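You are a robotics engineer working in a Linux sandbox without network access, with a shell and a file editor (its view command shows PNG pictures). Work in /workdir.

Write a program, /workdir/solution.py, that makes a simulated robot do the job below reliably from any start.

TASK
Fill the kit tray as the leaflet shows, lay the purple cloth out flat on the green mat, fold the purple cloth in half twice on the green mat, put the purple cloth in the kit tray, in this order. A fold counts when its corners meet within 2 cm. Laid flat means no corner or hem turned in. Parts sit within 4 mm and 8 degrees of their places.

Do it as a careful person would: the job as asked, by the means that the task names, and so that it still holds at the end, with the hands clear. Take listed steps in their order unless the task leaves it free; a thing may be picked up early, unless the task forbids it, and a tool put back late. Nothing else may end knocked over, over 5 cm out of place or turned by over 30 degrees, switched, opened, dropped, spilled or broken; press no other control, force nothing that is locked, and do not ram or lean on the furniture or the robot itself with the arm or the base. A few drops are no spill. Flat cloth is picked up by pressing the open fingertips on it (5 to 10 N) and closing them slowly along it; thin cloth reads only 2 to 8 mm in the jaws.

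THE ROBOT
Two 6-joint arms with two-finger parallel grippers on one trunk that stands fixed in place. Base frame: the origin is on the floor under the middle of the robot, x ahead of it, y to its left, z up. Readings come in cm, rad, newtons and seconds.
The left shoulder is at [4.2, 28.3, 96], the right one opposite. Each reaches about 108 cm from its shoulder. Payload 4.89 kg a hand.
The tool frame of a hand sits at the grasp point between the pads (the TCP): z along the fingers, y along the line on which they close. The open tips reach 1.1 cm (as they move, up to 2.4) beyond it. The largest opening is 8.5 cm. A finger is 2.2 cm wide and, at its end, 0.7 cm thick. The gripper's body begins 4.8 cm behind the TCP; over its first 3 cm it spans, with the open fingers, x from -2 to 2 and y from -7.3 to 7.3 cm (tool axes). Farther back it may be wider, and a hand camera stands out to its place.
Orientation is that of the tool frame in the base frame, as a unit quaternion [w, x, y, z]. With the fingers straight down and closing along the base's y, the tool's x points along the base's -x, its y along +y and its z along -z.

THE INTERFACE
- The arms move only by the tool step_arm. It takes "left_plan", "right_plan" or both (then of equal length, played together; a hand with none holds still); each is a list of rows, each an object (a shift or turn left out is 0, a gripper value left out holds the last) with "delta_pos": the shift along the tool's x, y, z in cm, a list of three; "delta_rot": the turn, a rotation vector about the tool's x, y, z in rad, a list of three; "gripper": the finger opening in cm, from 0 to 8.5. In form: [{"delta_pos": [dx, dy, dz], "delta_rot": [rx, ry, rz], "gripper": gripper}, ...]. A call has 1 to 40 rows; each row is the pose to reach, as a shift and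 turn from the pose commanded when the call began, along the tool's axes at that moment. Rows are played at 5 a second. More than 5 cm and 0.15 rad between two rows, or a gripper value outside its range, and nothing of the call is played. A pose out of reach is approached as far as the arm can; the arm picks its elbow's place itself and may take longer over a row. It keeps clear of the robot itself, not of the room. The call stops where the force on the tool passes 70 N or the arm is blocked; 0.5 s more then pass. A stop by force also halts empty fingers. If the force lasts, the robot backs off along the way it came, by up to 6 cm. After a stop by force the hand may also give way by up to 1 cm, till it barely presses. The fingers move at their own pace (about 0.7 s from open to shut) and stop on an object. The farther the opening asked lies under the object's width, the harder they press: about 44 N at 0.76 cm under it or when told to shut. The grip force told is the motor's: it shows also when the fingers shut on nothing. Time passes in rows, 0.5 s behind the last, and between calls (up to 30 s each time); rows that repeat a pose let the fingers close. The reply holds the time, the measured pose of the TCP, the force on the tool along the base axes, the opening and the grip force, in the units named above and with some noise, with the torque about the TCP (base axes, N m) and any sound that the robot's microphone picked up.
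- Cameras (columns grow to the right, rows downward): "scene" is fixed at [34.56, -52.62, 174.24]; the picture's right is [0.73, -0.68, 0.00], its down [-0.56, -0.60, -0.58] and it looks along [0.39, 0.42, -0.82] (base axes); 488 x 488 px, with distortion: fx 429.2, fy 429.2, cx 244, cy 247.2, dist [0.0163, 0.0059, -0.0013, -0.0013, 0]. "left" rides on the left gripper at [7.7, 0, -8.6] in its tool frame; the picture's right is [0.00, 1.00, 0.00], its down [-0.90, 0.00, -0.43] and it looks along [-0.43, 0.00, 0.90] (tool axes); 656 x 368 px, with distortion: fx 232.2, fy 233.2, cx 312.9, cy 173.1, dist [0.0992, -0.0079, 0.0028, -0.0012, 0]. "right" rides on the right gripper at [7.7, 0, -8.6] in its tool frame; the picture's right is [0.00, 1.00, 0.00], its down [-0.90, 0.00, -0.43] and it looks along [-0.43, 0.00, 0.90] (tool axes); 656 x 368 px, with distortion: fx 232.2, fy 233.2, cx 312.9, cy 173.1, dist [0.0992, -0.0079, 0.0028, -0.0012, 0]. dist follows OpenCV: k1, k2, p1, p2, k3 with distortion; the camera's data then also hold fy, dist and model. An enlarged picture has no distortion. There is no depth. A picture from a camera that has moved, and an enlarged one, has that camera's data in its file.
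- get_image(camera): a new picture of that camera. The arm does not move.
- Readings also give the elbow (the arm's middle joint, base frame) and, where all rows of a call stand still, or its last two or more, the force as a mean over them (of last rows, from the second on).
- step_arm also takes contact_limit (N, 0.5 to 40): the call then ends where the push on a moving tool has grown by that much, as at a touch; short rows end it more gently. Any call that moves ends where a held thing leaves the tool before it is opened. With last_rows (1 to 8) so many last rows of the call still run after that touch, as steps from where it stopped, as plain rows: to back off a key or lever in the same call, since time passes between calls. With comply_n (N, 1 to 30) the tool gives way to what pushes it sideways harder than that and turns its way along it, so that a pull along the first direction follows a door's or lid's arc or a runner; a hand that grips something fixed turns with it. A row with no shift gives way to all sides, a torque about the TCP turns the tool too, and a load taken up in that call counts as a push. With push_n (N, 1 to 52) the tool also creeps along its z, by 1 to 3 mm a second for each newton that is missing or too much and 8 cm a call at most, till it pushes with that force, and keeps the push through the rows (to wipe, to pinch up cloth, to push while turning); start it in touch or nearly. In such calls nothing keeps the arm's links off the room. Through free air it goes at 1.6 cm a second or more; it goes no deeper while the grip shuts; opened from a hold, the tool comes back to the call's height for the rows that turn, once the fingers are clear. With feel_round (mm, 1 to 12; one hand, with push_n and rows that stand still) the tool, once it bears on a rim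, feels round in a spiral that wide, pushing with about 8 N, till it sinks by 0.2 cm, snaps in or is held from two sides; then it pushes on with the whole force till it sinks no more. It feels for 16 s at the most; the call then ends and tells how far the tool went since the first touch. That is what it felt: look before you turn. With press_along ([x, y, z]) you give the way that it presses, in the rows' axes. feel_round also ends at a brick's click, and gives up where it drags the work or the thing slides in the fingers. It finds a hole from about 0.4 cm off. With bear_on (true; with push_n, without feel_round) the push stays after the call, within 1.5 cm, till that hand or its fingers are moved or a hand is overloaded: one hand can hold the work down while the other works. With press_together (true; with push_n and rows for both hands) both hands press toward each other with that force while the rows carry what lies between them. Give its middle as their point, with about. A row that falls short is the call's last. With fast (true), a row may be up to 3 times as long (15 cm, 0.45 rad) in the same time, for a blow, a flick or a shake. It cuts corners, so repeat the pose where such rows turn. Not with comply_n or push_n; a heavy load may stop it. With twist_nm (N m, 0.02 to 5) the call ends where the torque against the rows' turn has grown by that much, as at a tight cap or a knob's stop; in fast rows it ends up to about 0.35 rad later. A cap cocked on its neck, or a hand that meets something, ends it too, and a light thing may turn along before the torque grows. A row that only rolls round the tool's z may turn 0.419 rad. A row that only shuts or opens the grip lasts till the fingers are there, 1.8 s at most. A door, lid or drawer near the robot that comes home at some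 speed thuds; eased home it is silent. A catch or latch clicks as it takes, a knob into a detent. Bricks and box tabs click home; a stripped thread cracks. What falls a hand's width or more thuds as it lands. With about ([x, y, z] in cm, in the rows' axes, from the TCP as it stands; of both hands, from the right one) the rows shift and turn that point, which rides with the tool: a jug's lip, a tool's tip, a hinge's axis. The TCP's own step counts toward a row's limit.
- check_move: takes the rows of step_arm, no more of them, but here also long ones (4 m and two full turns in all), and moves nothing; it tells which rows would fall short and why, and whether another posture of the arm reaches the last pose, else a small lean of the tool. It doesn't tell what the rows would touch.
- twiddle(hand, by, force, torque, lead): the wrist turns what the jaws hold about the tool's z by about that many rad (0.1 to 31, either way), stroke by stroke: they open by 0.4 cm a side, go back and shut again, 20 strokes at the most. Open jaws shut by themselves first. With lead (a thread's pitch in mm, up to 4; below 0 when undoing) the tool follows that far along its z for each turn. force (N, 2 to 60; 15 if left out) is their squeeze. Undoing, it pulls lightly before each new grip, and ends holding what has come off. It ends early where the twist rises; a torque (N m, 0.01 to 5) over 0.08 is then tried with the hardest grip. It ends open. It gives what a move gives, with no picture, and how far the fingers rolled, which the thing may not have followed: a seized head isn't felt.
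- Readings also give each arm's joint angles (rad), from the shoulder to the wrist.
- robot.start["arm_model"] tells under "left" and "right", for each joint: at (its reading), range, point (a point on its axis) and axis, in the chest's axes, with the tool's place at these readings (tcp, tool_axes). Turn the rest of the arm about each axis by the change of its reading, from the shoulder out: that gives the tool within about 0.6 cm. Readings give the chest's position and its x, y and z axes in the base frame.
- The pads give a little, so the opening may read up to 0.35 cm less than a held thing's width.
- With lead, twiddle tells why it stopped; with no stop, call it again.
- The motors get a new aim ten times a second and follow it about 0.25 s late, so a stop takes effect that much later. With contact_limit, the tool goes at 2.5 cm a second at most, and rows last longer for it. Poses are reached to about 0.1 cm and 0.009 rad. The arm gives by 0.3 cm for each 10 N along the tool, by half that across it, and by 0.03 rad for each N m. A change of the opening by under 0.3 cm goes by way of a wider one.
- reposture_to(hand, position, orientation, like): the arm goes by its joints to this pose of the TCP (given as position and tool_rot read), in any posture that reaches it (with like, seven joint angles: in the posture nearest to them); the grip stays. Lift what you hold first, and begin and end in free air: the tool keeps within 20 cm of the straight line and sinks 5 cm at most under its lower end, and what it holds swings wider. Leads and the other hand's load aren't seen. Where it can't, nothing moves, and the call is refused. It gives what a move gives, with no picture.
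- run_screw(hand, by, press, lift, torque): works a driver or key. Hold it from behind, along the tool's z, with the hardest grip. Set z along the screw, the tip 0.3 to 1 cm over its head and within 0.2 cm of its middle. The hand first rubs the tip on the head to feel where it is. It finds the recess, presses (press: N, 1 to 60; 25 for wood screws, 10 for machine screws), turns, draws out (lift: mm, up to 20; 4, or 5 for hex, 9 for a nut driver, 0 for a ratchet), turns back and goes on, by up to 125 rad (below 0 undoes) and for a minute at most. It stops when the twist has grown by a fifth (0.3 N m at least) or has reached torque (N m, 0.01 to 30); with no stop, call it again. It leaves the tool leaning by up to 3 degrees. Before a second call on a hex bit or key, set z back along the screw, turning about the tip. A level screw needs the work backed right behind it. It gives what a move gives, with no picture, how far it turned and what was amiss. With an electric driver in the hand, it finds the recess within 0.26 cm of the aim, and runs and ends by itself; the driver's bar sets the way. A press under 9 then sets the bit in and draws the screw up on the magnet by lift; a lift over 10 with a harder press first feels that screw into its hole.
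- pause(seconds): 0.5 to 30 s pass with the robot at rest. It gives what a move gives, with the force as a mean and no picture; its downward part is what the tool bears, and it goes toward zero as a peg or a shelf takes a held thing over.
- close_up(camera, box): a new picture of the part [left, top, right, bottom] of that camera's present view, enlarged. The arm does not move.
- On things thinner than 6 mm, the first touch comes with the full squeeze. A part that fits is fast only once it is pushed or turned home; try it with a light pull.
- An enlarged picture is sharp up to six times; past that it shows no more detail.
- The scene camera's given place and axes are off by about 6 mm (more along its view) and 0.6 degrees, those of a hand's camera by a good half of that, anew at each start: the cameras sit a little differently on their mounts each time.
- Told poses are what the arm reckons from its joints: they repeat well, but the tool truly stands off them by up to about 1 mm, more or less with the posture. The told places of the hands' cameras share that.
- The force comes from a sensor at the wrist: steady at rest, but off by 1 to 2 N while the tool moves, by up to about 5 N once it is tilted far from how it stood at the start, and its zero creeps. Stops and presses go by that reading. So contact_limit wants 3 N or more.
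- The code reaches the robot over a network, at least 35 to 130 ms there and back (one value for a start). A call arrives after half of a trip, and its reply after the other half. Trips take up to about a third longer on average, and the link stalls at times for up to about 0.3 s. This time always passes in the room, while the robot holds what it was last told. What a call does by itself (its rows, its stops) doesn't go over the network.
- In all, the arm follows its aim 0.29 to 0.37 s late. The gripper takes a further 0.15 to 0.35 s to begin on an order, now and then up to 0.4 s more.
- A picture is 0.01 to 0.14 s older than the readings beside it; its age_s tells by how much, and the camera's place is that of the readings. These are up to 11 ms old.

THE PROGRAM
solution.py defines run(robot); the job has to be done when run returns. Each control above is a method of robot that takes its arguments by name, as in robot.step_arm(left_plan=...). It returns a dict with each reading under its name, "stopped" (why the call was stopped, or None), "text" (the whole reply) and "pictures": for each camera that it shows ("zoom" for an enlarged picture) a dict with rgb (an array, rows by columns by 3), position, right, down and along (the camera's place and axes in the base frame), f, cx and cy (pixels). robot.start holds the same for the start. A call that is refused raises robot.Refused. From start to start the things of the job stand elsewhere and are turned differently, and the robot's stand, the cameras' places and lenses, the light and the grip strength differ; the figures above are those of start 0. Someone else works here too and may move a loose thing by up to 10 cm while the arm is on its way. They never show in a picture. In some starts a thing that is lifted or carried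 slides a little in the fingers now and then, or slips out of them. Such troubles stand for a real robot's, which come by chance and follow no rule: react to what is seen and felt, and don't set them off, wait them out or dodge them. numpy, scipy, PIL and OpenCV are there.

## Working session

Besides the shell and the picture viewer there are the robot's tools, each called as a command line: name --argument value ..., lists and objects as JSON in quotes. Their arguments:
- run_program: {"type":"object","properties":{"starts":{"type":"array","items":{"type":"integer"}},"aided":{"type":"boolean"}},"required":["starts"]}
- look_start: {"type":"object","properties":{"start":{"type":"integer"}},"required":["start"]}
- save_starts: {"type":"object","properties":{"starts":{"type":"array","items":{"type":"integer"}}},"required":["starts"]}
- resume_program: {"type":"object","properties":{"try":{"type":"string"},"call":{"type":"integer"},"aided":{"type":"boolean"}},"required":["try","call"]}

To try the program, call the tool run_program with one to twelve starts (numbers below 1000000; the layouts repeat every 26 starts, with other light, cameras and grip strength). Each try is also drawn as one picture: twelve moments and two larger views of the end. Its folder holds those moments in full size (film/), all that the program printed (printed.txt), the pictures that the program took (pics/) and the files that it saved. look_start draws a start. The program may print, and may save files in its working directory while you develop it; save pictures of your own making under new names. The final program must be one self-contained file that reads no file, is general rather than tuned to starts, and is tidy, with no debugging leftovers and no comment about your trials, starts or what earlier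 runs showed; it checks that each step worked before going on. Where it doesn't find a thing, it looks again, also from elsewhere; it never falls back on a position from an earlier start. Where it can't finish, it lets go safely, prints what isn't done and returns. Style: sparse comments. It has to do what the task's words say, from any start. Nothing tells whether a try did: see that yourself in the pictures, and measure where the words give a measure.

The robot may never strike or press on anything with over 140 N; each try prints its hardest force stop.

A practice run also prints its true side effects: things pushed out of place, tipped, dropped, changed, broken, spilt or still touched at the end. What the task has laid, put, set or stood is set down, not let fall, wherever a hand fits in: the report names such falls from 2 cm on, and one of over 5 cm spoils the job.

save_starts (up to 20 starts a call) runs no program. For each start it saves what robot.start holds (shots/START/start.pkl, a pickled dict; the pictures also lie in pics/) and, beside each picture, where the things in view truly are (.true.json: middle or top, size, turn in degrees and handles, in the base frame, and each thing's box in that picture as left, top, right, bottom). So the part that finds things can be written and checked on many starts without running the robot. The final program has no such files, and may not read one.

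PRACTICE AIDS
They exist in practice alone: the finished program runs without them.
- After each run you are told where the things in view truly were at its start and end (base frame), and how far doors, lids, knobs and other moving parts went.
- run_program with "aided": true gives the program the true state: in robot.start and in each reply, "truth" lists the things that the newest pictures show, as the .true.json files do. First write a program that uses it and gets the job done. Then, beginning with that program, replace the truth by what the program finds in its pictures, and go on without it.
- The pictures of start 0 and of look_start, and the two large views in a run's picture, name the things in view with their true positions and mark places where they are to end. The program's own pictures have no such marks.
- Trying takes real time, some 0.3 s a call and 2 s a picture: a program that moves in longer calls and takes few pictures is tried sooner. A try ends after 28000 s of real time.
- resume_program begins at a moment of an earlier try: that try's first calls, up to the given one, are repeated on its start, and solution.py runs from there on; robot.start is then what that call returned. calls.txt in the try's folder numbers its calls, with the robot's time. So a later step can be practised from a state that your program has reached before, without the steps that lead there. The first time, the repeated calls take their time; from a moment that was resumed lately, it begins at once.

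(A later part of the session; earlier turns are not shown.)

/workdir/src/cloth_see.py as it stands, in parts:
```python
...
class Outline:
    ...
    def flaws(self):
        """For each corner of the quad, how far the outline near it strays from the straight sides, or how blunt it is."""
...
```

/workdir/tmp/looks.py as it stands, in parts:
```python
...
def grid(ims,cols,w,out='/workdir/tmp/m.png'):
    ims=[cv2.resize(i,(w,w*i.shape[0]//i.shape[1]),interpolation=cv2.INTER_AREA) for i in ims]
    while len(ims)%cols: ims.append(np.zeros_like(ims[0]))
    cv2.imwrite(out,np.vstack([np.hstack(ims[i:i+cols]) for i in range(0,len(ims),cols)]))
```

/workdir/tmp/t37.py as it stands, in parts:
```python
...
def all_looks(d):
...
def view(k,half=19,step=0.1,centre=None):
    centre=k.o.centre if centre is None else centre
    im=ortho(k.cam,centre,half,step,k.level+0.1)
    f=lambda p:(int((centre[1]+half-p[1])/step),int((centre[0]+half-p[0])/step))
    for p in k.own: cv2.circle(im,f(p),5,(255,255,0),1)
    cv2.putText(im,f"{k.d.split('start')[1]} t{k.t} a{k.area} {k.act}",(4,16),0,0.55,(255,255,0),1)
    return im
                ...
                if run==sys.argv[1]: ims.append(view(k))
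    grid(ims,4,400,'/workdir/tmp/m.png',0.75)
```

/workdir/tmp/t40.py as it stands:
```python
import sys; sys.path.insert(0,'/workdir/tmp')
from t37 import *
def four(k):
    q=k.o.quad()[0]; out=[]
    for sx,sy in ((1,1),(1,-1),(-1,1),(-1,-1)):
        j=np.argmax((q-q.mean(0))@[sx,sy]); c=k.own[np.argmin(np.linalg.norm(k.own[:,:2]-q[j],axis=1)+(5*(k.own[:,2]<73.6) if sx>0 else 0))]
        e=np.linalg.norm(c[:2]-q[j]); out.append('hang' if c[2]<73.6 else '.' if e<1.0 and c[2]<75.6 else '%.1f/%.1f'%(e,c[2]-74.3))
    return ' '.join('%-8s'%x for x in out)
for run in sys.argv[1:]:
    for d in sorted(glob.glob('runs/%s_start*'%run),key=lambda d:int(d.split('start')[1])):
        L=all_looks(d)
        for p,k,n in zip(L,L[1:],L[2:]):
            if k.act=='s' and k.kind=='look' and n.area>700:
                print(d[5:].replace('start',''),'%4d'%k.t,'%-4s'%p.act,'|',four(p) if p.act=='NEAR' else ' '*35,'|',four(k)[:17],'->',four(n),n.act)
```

```bash
cd /workdir && cat > tmp/t44.py <<'E'
import sys; sys.path.insert(0,'/workdir/tmp')
from t37 import *
run=sys.argv[1]; ims=[]
for s in sys.argv[3:]:
    L=all_looks('runs/%s_start%s'%(run,s))
    for k in L:
        if k.area>float(sys.argv[2]):
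            im=view(k,19,0.1); f=k.o.flaws()
            cv2.putText(im,str(np.round(f,1)),(4,372),0,0.55,(255,255,255),1); ims.append(im)
print(len(ims)); grid(ims[:30],6,300,'/workdir/tmp/m.png',0.75)
E
python3 tmp/t44.py 062 620 90; python3 tmp/t40.py 062
```

```text
20
062_78  465 NEAR | .        2.3/0.0  1.1/0.4  2.7/1.1  | .        2.6/0.0  -> .        2.8/0.0  1.0/0.4  2.9/1.0  +W
062_78  538 +W   |                                     | 2.3/0.0  2.2/0.6  -> 2.6/0.0  2.4/0.4  .        3.4/3.5  NEAR
062_78  574 NEAR | 2.6/0.0  2.4/0.4  .        3.4/3.5  | 1.6/0.0  1.5/0.0  -> 1.3/0.0  .        .        3.5/3.6  NEAR
062_78  607 NEAR | 1.3/0.0  .        .        3.5/3.6  | 1.6/0.0  1.5/0.0  -> 1.3/0.0  1.0/0.0  .        3.6/3.6  -n
062_78  883 NEAR | 3.1/1.2  .        1.1/0.0  1.9/1.6  | .        .        -> .        .        .        2.0/2.2  -W
062_78  982 NEAR | .        7.1/0.0  .        .        | .        2.8/0.0  -> .        1.3/0.3  .        .        -W
062_78 1103 NEAR | 1.5/1.3  5.2/0.0  .        .        | 2.1/2.5  5.3/0.0  -> 0.7/1.5  6.6/0.0  .        .        NEAR
062_78 1132 NEAR | 0.7/1.5  6.6/0.0  .        .        | 1.9/2.6  5.5/0.0  -> 1.1/1.9  5.7/0.0  .        .        -W
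062_79  422 +W   |                                     | 1.5/0.0  .        -> 1.2/0.0  .        .        .        NEAR
062_79  454 NEAR | 1.2/0.0  .        .        .        | .        .        -> .        .        .        .        FOLD
062_80  525 +W   |                                     | .        .        -> 2.4/0.0  .        .        .        NEAR
062_80  561 NEAR | 2.4/0.0  .        .        .        | .        .        -> .        .        .        .        FOLD
062_80 1021 NEAR | 1.3/0.6  8.2/0.1  .        .        | .        7.8/0.0  -> .        9.9/0.0  .        .        -W
062_80 1147 NEAR | 5.7/0.1  1.7/0.6  .        .        | 3.4/0.0  .        -> 3.2/0.0  .        .        .        -W
062_80 1237 NEAR | 4.3/0.0  4.4/0.0  2.8/0.7  .        | .        .        -> .        .        .        .        FOLD
062_81  584 NEAR | 1.3/0.1  0.6/1.5  1.3/0.0  .        | .        .        -> .        .        .        .        -n
062_81  697 +W   |                                     | 1.3/0.0  .        -> 2.0/0.0  .        1.1/0.0  .        NEAR
062_81  731 NEAR | 2.0/0.0  .        1.1/0.0  .        | .        .        -> .        .        .        .        -W
062_81  796 NEAR | .        .        1.1/0.2  1.9/0.0  | .        .        -> .        .        .        .        +W
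062_81  870 +W   |                                     | 2.1/0.0  .        -> .        .        1.4/0.0  .        NEAR
062_81  904 NEAR | .        .        1.4/0.0  .        | .        .        -> .        .        1.2/0.0  .        
062_81 1117 NEAR | .        3.2/0.0  .        1.3/0.0  | .        .        -> .        .        .        .        +W
062_81 1195 +W   |                                     | .        1.2/0.0  -> .        .        .        .        FOLD
062_82  515 +W   |                                     | .        .        -> .        .        .        .        FOLD
062_83  855 NEAR | 4.7/0.4  1.1/1.8  4.1/0.0  .        | 4.5/0.3  .        -> 5.8/0.4  .        4.1/0.0  .        +W
062_83  925 +W   |                                     | 0.6/1.8  .        -> 0.4/1.3  .        .        .        FOLD
062_83 1157 NEAR | 3.2/0.2  .        2.3/3.0  1.4/1.5  | 2.9/0.1  .        -> 3.1/0.1  .        2.2/2.8  1.0/1.5  -W
062_83 1232 NEAR | .        1.5/1.6  2.6/0.4  0.8/3.2  | .        1.2/1.6  -> .        1.3/1.6  2.2/1.5  .        +W
062_84  392 NEAR | 1.7/0.1  1.9/1.1  3.2/0.0  .        | 2.4/0.0  .        -> 2.7/0.0  .        3.2/0.0  .        +W
062_84  464 +W   |                                     | .        1.8/0.1  -> .        .        .        .        FOLD
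062_85  428 NEAR | .        .        2.2/0.4  3.3/0.1  | .        .        -> .        .        .        .        FOLD
062_86  396 NEAR | 4.2/-0.2 2.8/1.2  3.4/0.0  .        | 2.3/0.0  .        -> 1.7/0.0  .        3.1/0.0  .        -W
062_86  456 -W   |                                     | .        1.0/0.0  -> .        .        .        .        FOLD
062_90  504 NEAR | 2.2/0.0  3.0/2.0  .        1.1/0.9  | .        2.5/2.0  -> .        2.3/2.1  .        .        -W
062_90  596 NEAR | 3.2/2.0  4.1/0.3  2.1/0.4  2.0/-0.2 | 2.4/2.0  .        -> 2.4/2.0  .        .        .        +W
062_90  655 +W   |                                     | 0.4/1.3  .        -> .        .        2.3/2.0  .        NEAR
062_90  690 NEAR | .        .        2.3/2.0  .        | .        .        -> 0.4/1.3  .        2.2/2.0  .        +W
062_90  747 +W   |                                     | .        .        -> .        .        .        2.4/2.0  NEAR
062_90  783 NEAR | .        .        .        2.4/2.0  | .        .        -> .        .        .        2.3/2.0  -W
062_90  861 NEAR | 3.1/0.0  2.8/2.0  .        .        | .        2.6/2.0  -> .        2.4/2.0  .        .        
062_90 1042 NEAR | 4.2/2.3  1.0/0.2  1.5/0.0  1.5/-0.2 | 1.4/1.7  .        -> .        .        .        .        +W
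062_90 1106 +W   |                                     | .        .        -> .        .        .        .        FOLD
062_102  543 NEAR | 0.2/1.4  .        .        .        | 0.3/1.4  .        -> 0.4/1.3  .        .        .        s
062_102  561 s    |                                     | 0.4/1.3  .        -> .        .        .        .        FOLD
```

View /workdir/tmp/m.png

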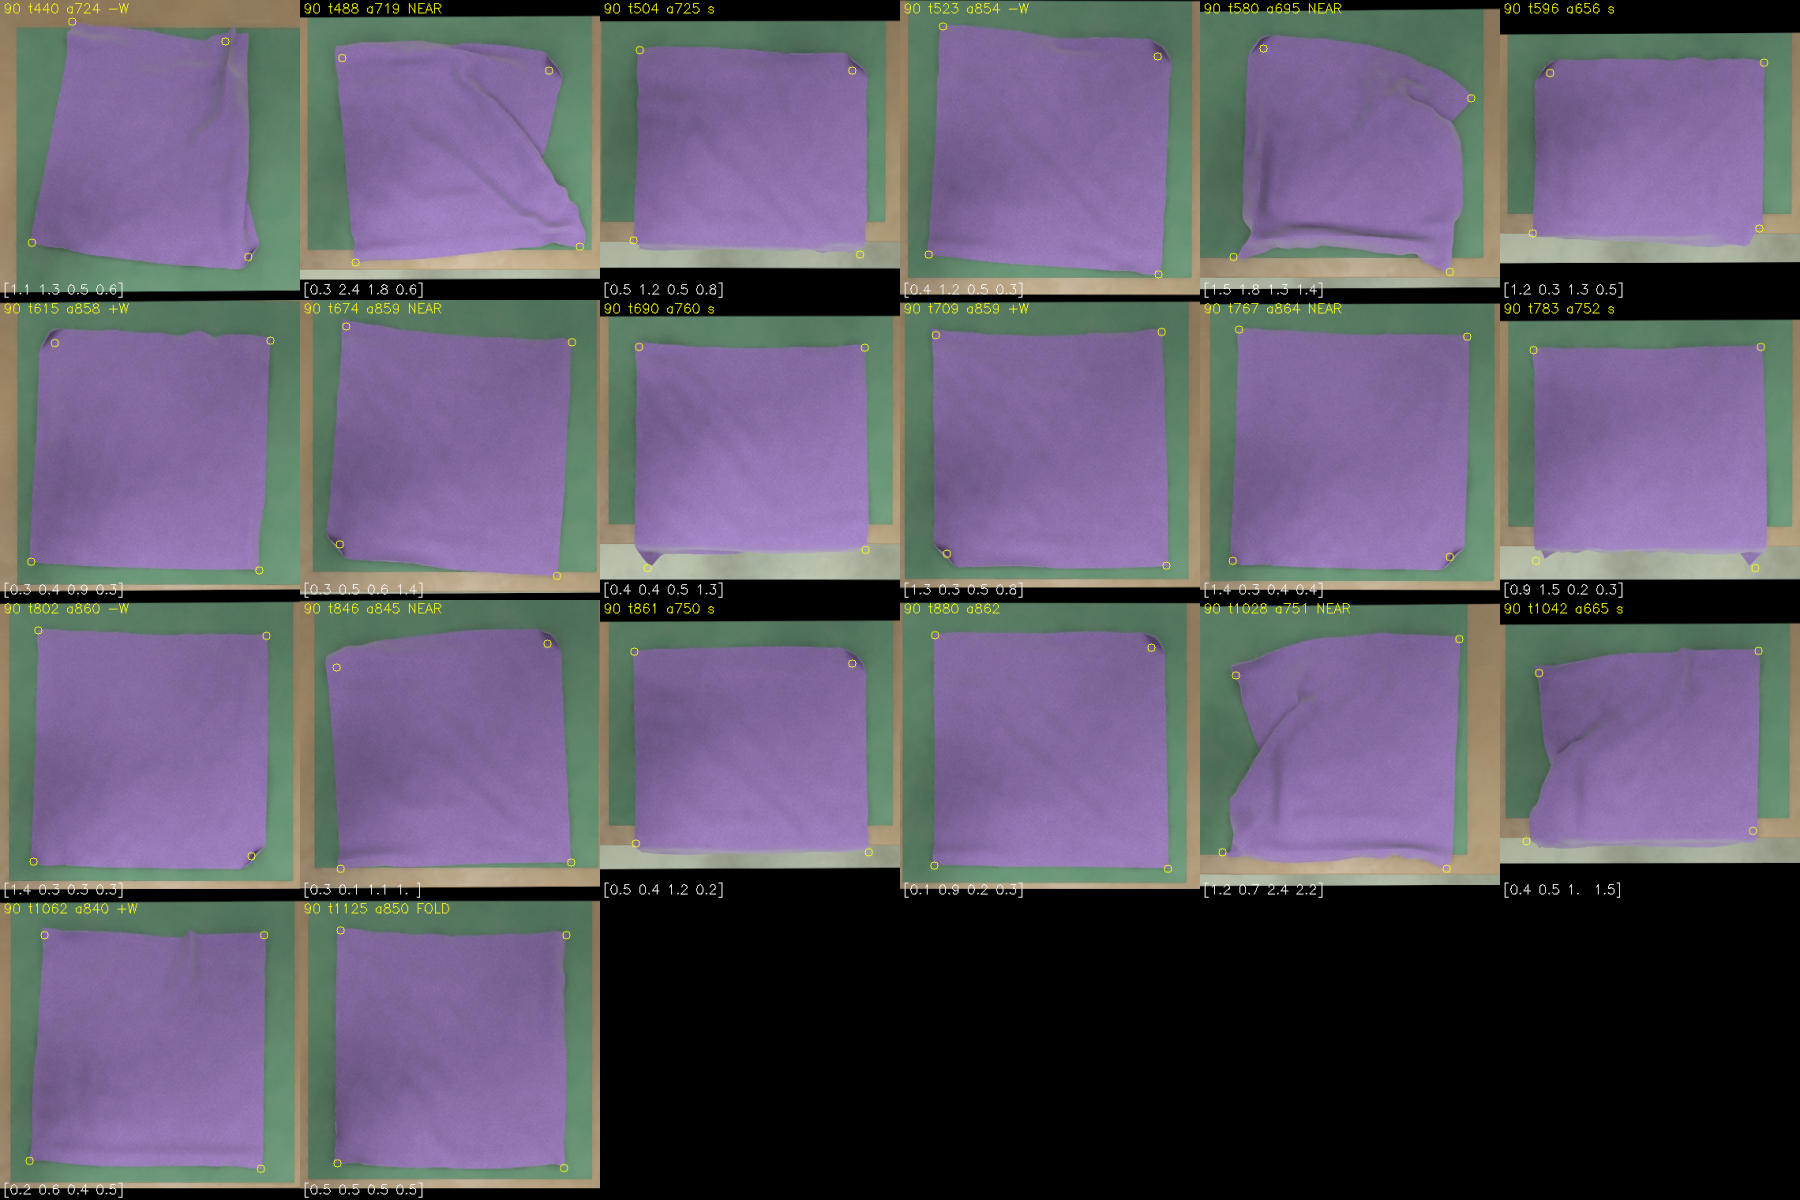

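```bash
cd /workdir && python3 tmp/t44.py 062 620 78 && cp tmp/m.png tmp/m1.png && python3 tmp/t44.py 062 620 81
```

```text
21
16
```

View /workdir/tmp/m1.png

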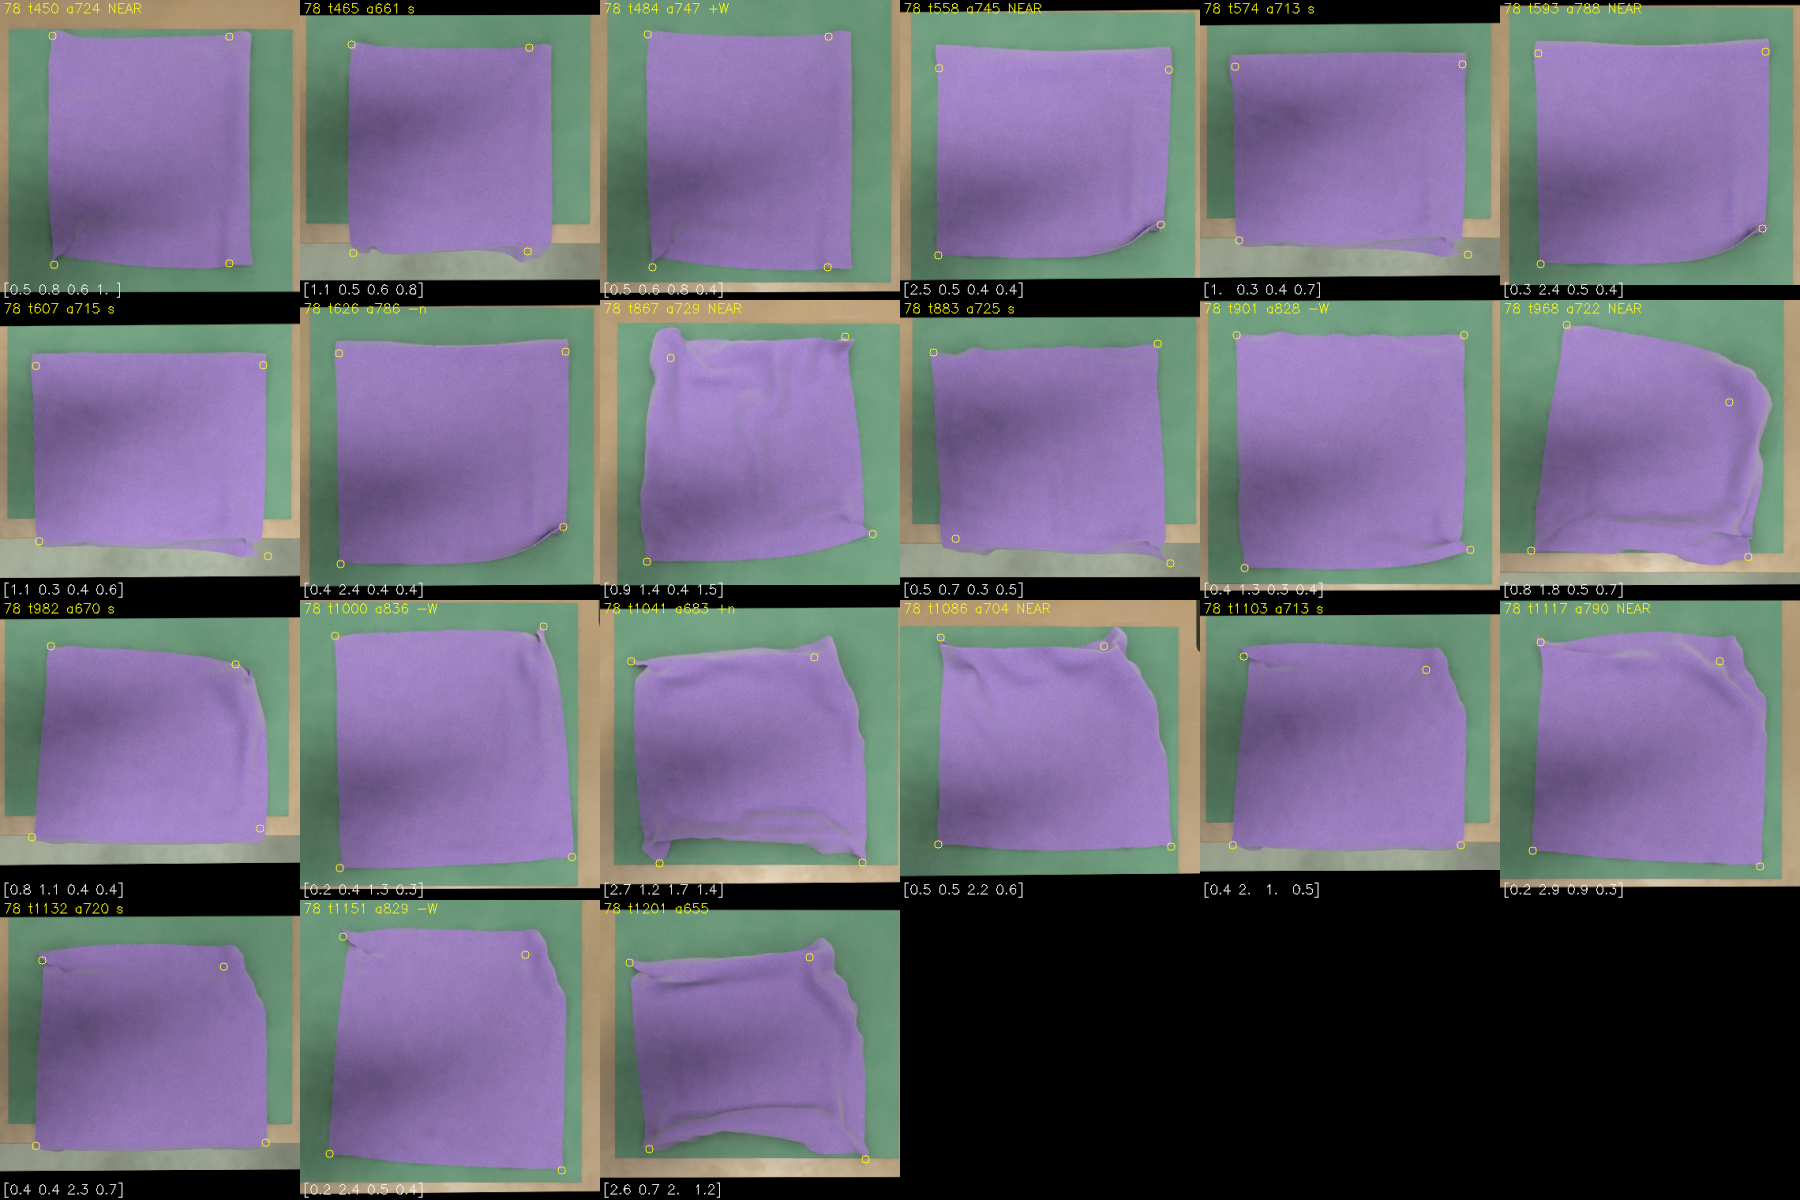

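View /workdir/tmp/m.png

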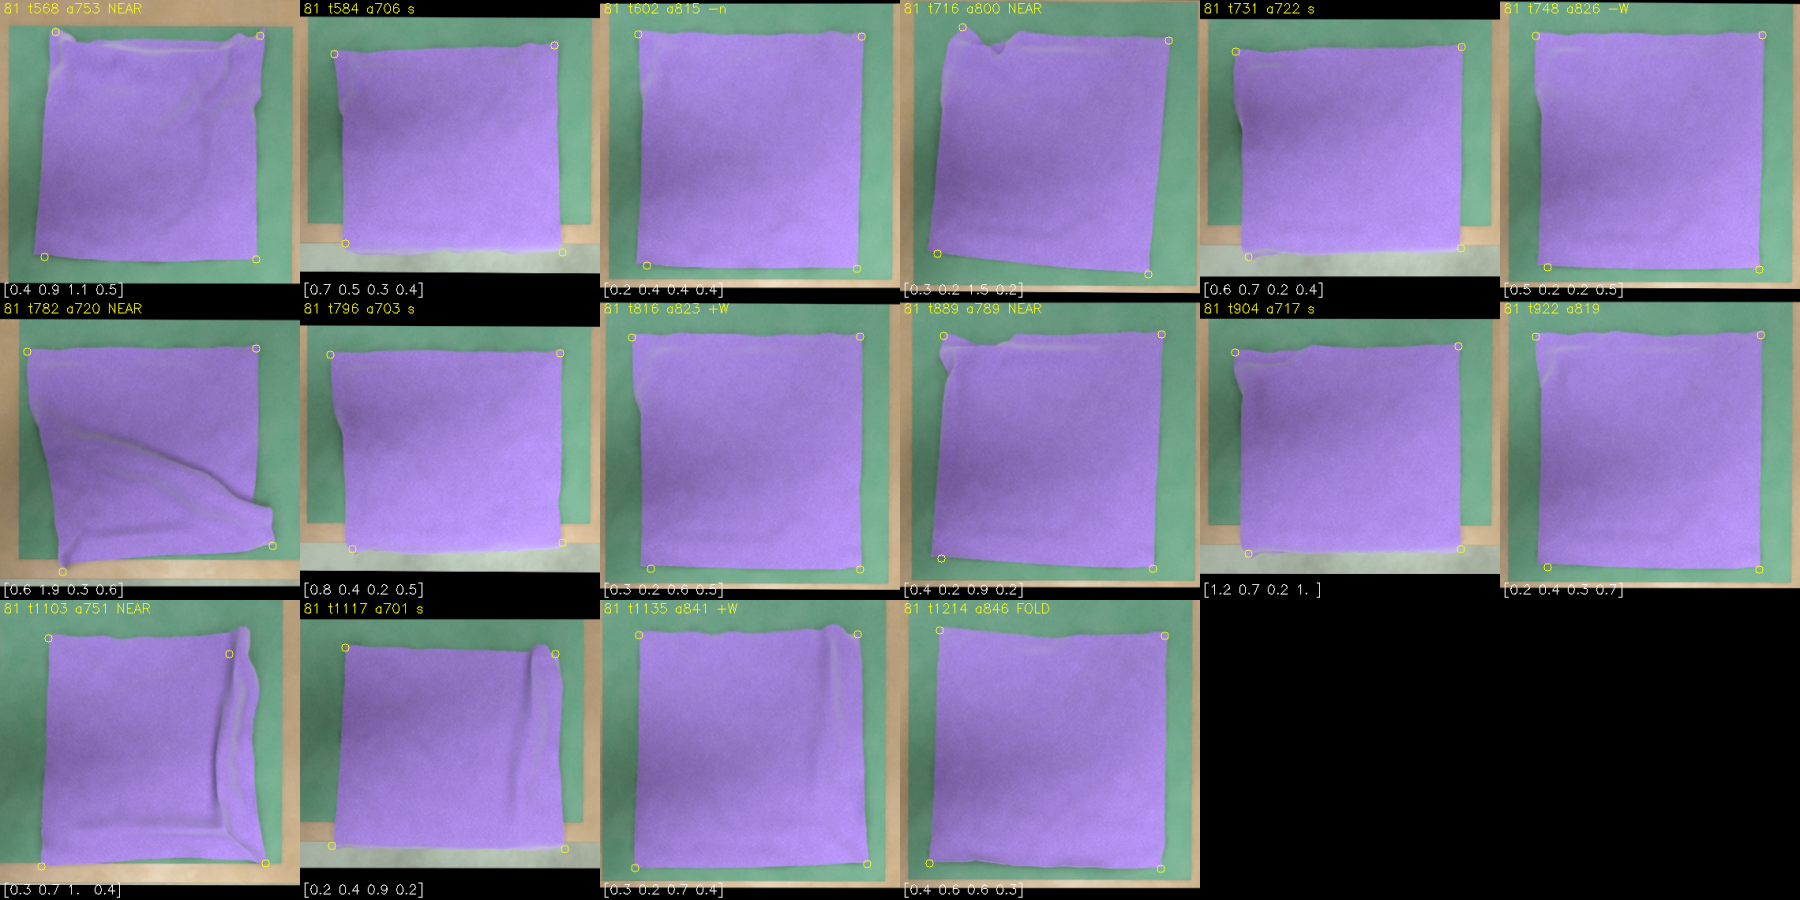

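```bash
cd /workdir && grep -H "folded" runs/062_start*/log.txt | sed 's/runs.062_//;s/.log.txt//' | cut -c1-100; grep -h "\] lowered" runs/06[12]_start*/log.txt runs/058_start*/log.txt| awk '$0 ~ /o5\.[2-6]/' | cut -c1-130; python3 tmp/t31.py 062; ls runs/062_start87/pics | tail -30
```

```text
start102:   folded 1 0.3 [-0.09  0.11  0.08  0.21] 0.06
start102:   folded 2 0.36 [-0.01  0.07  0.07  0.18] 0.06
start102:   folded 2 0.46 [-0.15 -0.09 -0.08  0.31] 0.06
start102:   folded 2 0.44 [-0.11 -0.11 -0.07  0.24] 0.06
start79:   folded 1 0.34 [0.02 0.24 0.19 0.43] 0.07
start79:   folded 2 0.35 [-0.34 -0.3  -0.06  0.23] 0.05
start79:   folded 2 0.59 [-0.17  0.02  0.2   0.28] 0.06
start79:   folded 2 0.59 [-0.05  0.11  0.25  0.29] 0.06
start80:   folded 1 0.4 [-0.03  0.    0.24  0.38] 0.06
start80:   folded 2 0.55 [-0.44  0.05  0.07  0.07] 0.22
start80:   folded 1 0.95 [-0.19 -0.02  0.25  1.21] 0.15
start81:   folded 1 0.32 [-0.11 -0.02 -0.01  0.37] 0.09
start81:   folded 2 0.2 [-0.1  -0.04  0.05  0.42] 0.11
start81:   folded 2 0.31 [-0.14  0.01  0.31  0.51] 0.08
start81:   folded 2 0.48 [-0.09  0.13  0.44  0.58] 0.07
start82:   folded 1 0.42 [-0.09  0.14 -0.11  0.21] 0.06
start82:   folded 2 0.23 [-0.27 -0.1   0.13  0.44] 0.06
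start82:   folded 2 0.45 [0.   0.14 0.37 0.54] 0.05
start82:   folded 2 0.56 [0.11 0.26 0.32 0.62] 0.05
start83:   folded 1 0.6 [-0.22  0.04  0.15  0.56] 0.08
start83:   folded 2 0.33 [-0.27 -0.1   0.2   0.28] 0.25
start84:   folded 1 0.28 [-0.05  0.02  0.14  0.17] 0.05
start84:   folded 2 0.36 [-0.18 -0.17  0.15  0.18] 0.08
start84:   folded 2 0.48 [-0.23  0.15  0.47  0.79] 0.15
start84:   folded 2 0.5 [-0.13  0.24  0.51  0.93] 0.23
start85:   folded 1 0.31 [0.05 0.12 0.34 0.42] 0.06
start85:   folded 2 0.36 [-0.22 -0.02  0.12  0.27] 0.06
start85:   folded 2 0.42 [-0.24  0.11  0.19  0.46] 0.05
start85:   folded 2 0.5 [-0.1   0.08  0.1   0.45] 0.05
start86:   folded 1 0.51 [-0.3   0.16  0.08  0.32] 0.06
start86:   folded 2 0.33 [-0.27  0.14  0.29  0.46] 0.06
start86:   folded 2 0.4 [-0.3   0.07  0.16  0.38] 0.05
start86:   folded 2 0.39 [-0.17  0.15  0.16  0.34] 0.06
start90:   folded 1 0.4 [0.01 0.25 0.15 0.36] 0.09
start90:   folded 2 0.28 [-0.19 -0.17  0.14  0.22] 0.07
start90:   folded 2 0.51 [-0.19 -0.02  0.1   0.4 ] 0.14
start90:   folded 2 0.48 [-0.13  0.05  0.13  0.49] 0.15
[  110|   99] lowered 0.84  | r p[73.5, -15.0, 79.6] F[-0.4, 0.2, 0.0] o5.4 g43.0
[  110|   96] lowered 0.92  | r p[81.5, -27.8, 79.5] F[-1.1, 0.6, 0.9] o5.38 g27.6
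[  124|  110] lowered 0.89  | r p[88.5, -17.7, 79.5] F[-0.4, -0.6, 1.1] o5.4 g43.5
[  117|   96] lowered 0.79  | r p[80.8, -14.4, 79.6] F[-0.4, -0.4, 0.0] o5.4 g28.9
[  104|   96] lowered 0.86  | r p[78.8, -37.4, 79.6] F[0.2, -0.1, 0.2] o5.41 g39.9
[  115|   93] lowered 0.87  | r p[75.9, -11.8, 79.6] F[0.1, 0.5, 1.0] o5.39 g21.8
[  137|  125] lowered 0.87  | r p[84.5, -37.3, 79.5] F[-0.2, -0.3, 0.1] o5.4 g37.6
[  138|  119] lowered 0.85  | r p[89.9, -18.3, 79.6] F[-0.3, 0.0, 0.3] o5.41 g36.6
[  131|  114] lowered 0.88  | r p[87.5, -19.6, 79.6] F[0.1, -0.5, -0.1] o5.4 g40.3
[  140|  125] lowered 0.83  | r p[87.4, -12.3, 79.4] F[-0.5, -0.1, 0.1] o5.38 g29.0
[  142|  122] lowered 0.92  | r p[84.7, -27.6, 79.4] F[0.0, -0.2, 0.5] o5.39 g28.7
[  136|  118] lowered 0.17  | r p[87.3, -14.5, 79.4] F[0.7, -0.6, 0.2] o5.4 g33.1
[  130|  108] lowered 0.91  | r p[88.7, -19.8, 79.4] F[0.0, 0.3, 1.1] o5.4 g24.2
[  117|   94] lowered 0.82  | r p[73.4, -25.2, 79.6] F[0.5, -0.3, 0.4] o5.4 g42.3
[  121|  106] lowered 0.41  | r p[73.0, -15.7, 79.6] F[-0.6, 0.1, 0.1] o5.4 g32.1
[  156|  133] lowered 0.78  | r p[78.9, -30.9, 79.6] F[0.3, -0.1, 0.4] o5.4 g29.5
[  113|   93] lowered 0.87  | r p[79.5, -25.7, 79.5] F[-1.7, 0.8, 1.6] o5.41 g27.4
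[  137|  114] lowered 0.61  | r p[71.0, -12.3, 79.6] F[0.0, -0.4, -0.9] o5.4 g21.9
[  158|  128] lowered 0.88  | r p[83.1, -34.2, 79.5] F[0.1, 0.0, 0.9] o5.4 g37.3
[  112|   93] lowered 0.8  | r p[73.4, -14.8, 79.6] F[-0.4, -0.1, 0.4] o5.4 g33.7
[  113|   95] lowered 0.86  | r p[81.6, -27.7, 79.6] F[-0.3, 0.1, 0.9] o5.41 g28.5
[  159|  137] lowered 1.39 | STOP row 8 (right hand): touch | r p[80.0, -36.0, 80.0] F[0.8, -0.7, 1.9] o5.41 g22.5
[  122|   97] lowered 0.82  | r p[80.9, -14.3, 79.8] F[0.1, 0.3, 0.0] o5.4 g22.2
[  125|   97] lowered 0.87  | r p[73.4, -25.4, 79.7] F[-0.5, 0.2, -0.1] o5.4 g20.4
[  118|   91] lowered 0.98  | r p[72.7, -15.7, 79.6] F[0.3, 0.1, -0.1] o5.41 g35.4
[  178|  138] lowered 0.91  | r p[79.0, -31.0, 79.5] F[-0.1, 0.3, 0.0] o5.41 g39.1
[  116|   90] lowered 1.01  | r p[79.7, -25.8, 79.6] F[0.3, -0.1, -0.6] o5.4 g21.0
[  172|  134] lowered 0.94  | r p[80.9, -34.0, 79.5] F[0.7, -1.3, 0.0] o5.41 g44.9
[  188|  145] lowered 0.93  | r p[80.0, -36.2, 79.5] F[-0.3, -0.4, 0.8] o5.4 g23.9
[  138|  109] lowered 0.92  | r p[86.4, -23.2, 79.6] F[-0.4, 0.0, 0.5] o5.38 g32.3
[  144|  115] lowered 0.92  | r p[79.2, -5.5, 79.8] F[0.3, 0.6, 0.2] o5.4 g31.6
[  120|   95] lowered 0.92  | r p[78.3, -18.9, 79.6] F[0.6, 0.2, -0.2] o5.4 g40.6
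[  116|   91] lowered 0.84  | r p[71.1, -23.8, 79.5] F[0.2, -0.2, 0.6] o5.4 g21.3
[  151|  117] lowered 0.85  | r p[86.0, -17.8, 79.5] F[-0.4, -0.3, 1.5] o5.4 g34.6
[  118|   92] lowered 1.02  | r p[70.3, -5.4, 79.7] F[0.6, 0.3, 0.6] o5.4 g25.7
37
102_zoom.json
102_zoom.png
104_right.json
104_right.png
106_right.json
106_right.png
108_right.json
108_right.png
111_right.json
111_right.png
113_right.json
113_right.png
115_right.json
115_right.png
118_right.json
118_right.png
120_right.json
120_right.png
122_right.json
122_right.png
124_right.json
124_right.png
127_right.json
127_right.png
129_right.json
129_right.png
131_right.json
131_right.png
133_right.json
133_right.png
```

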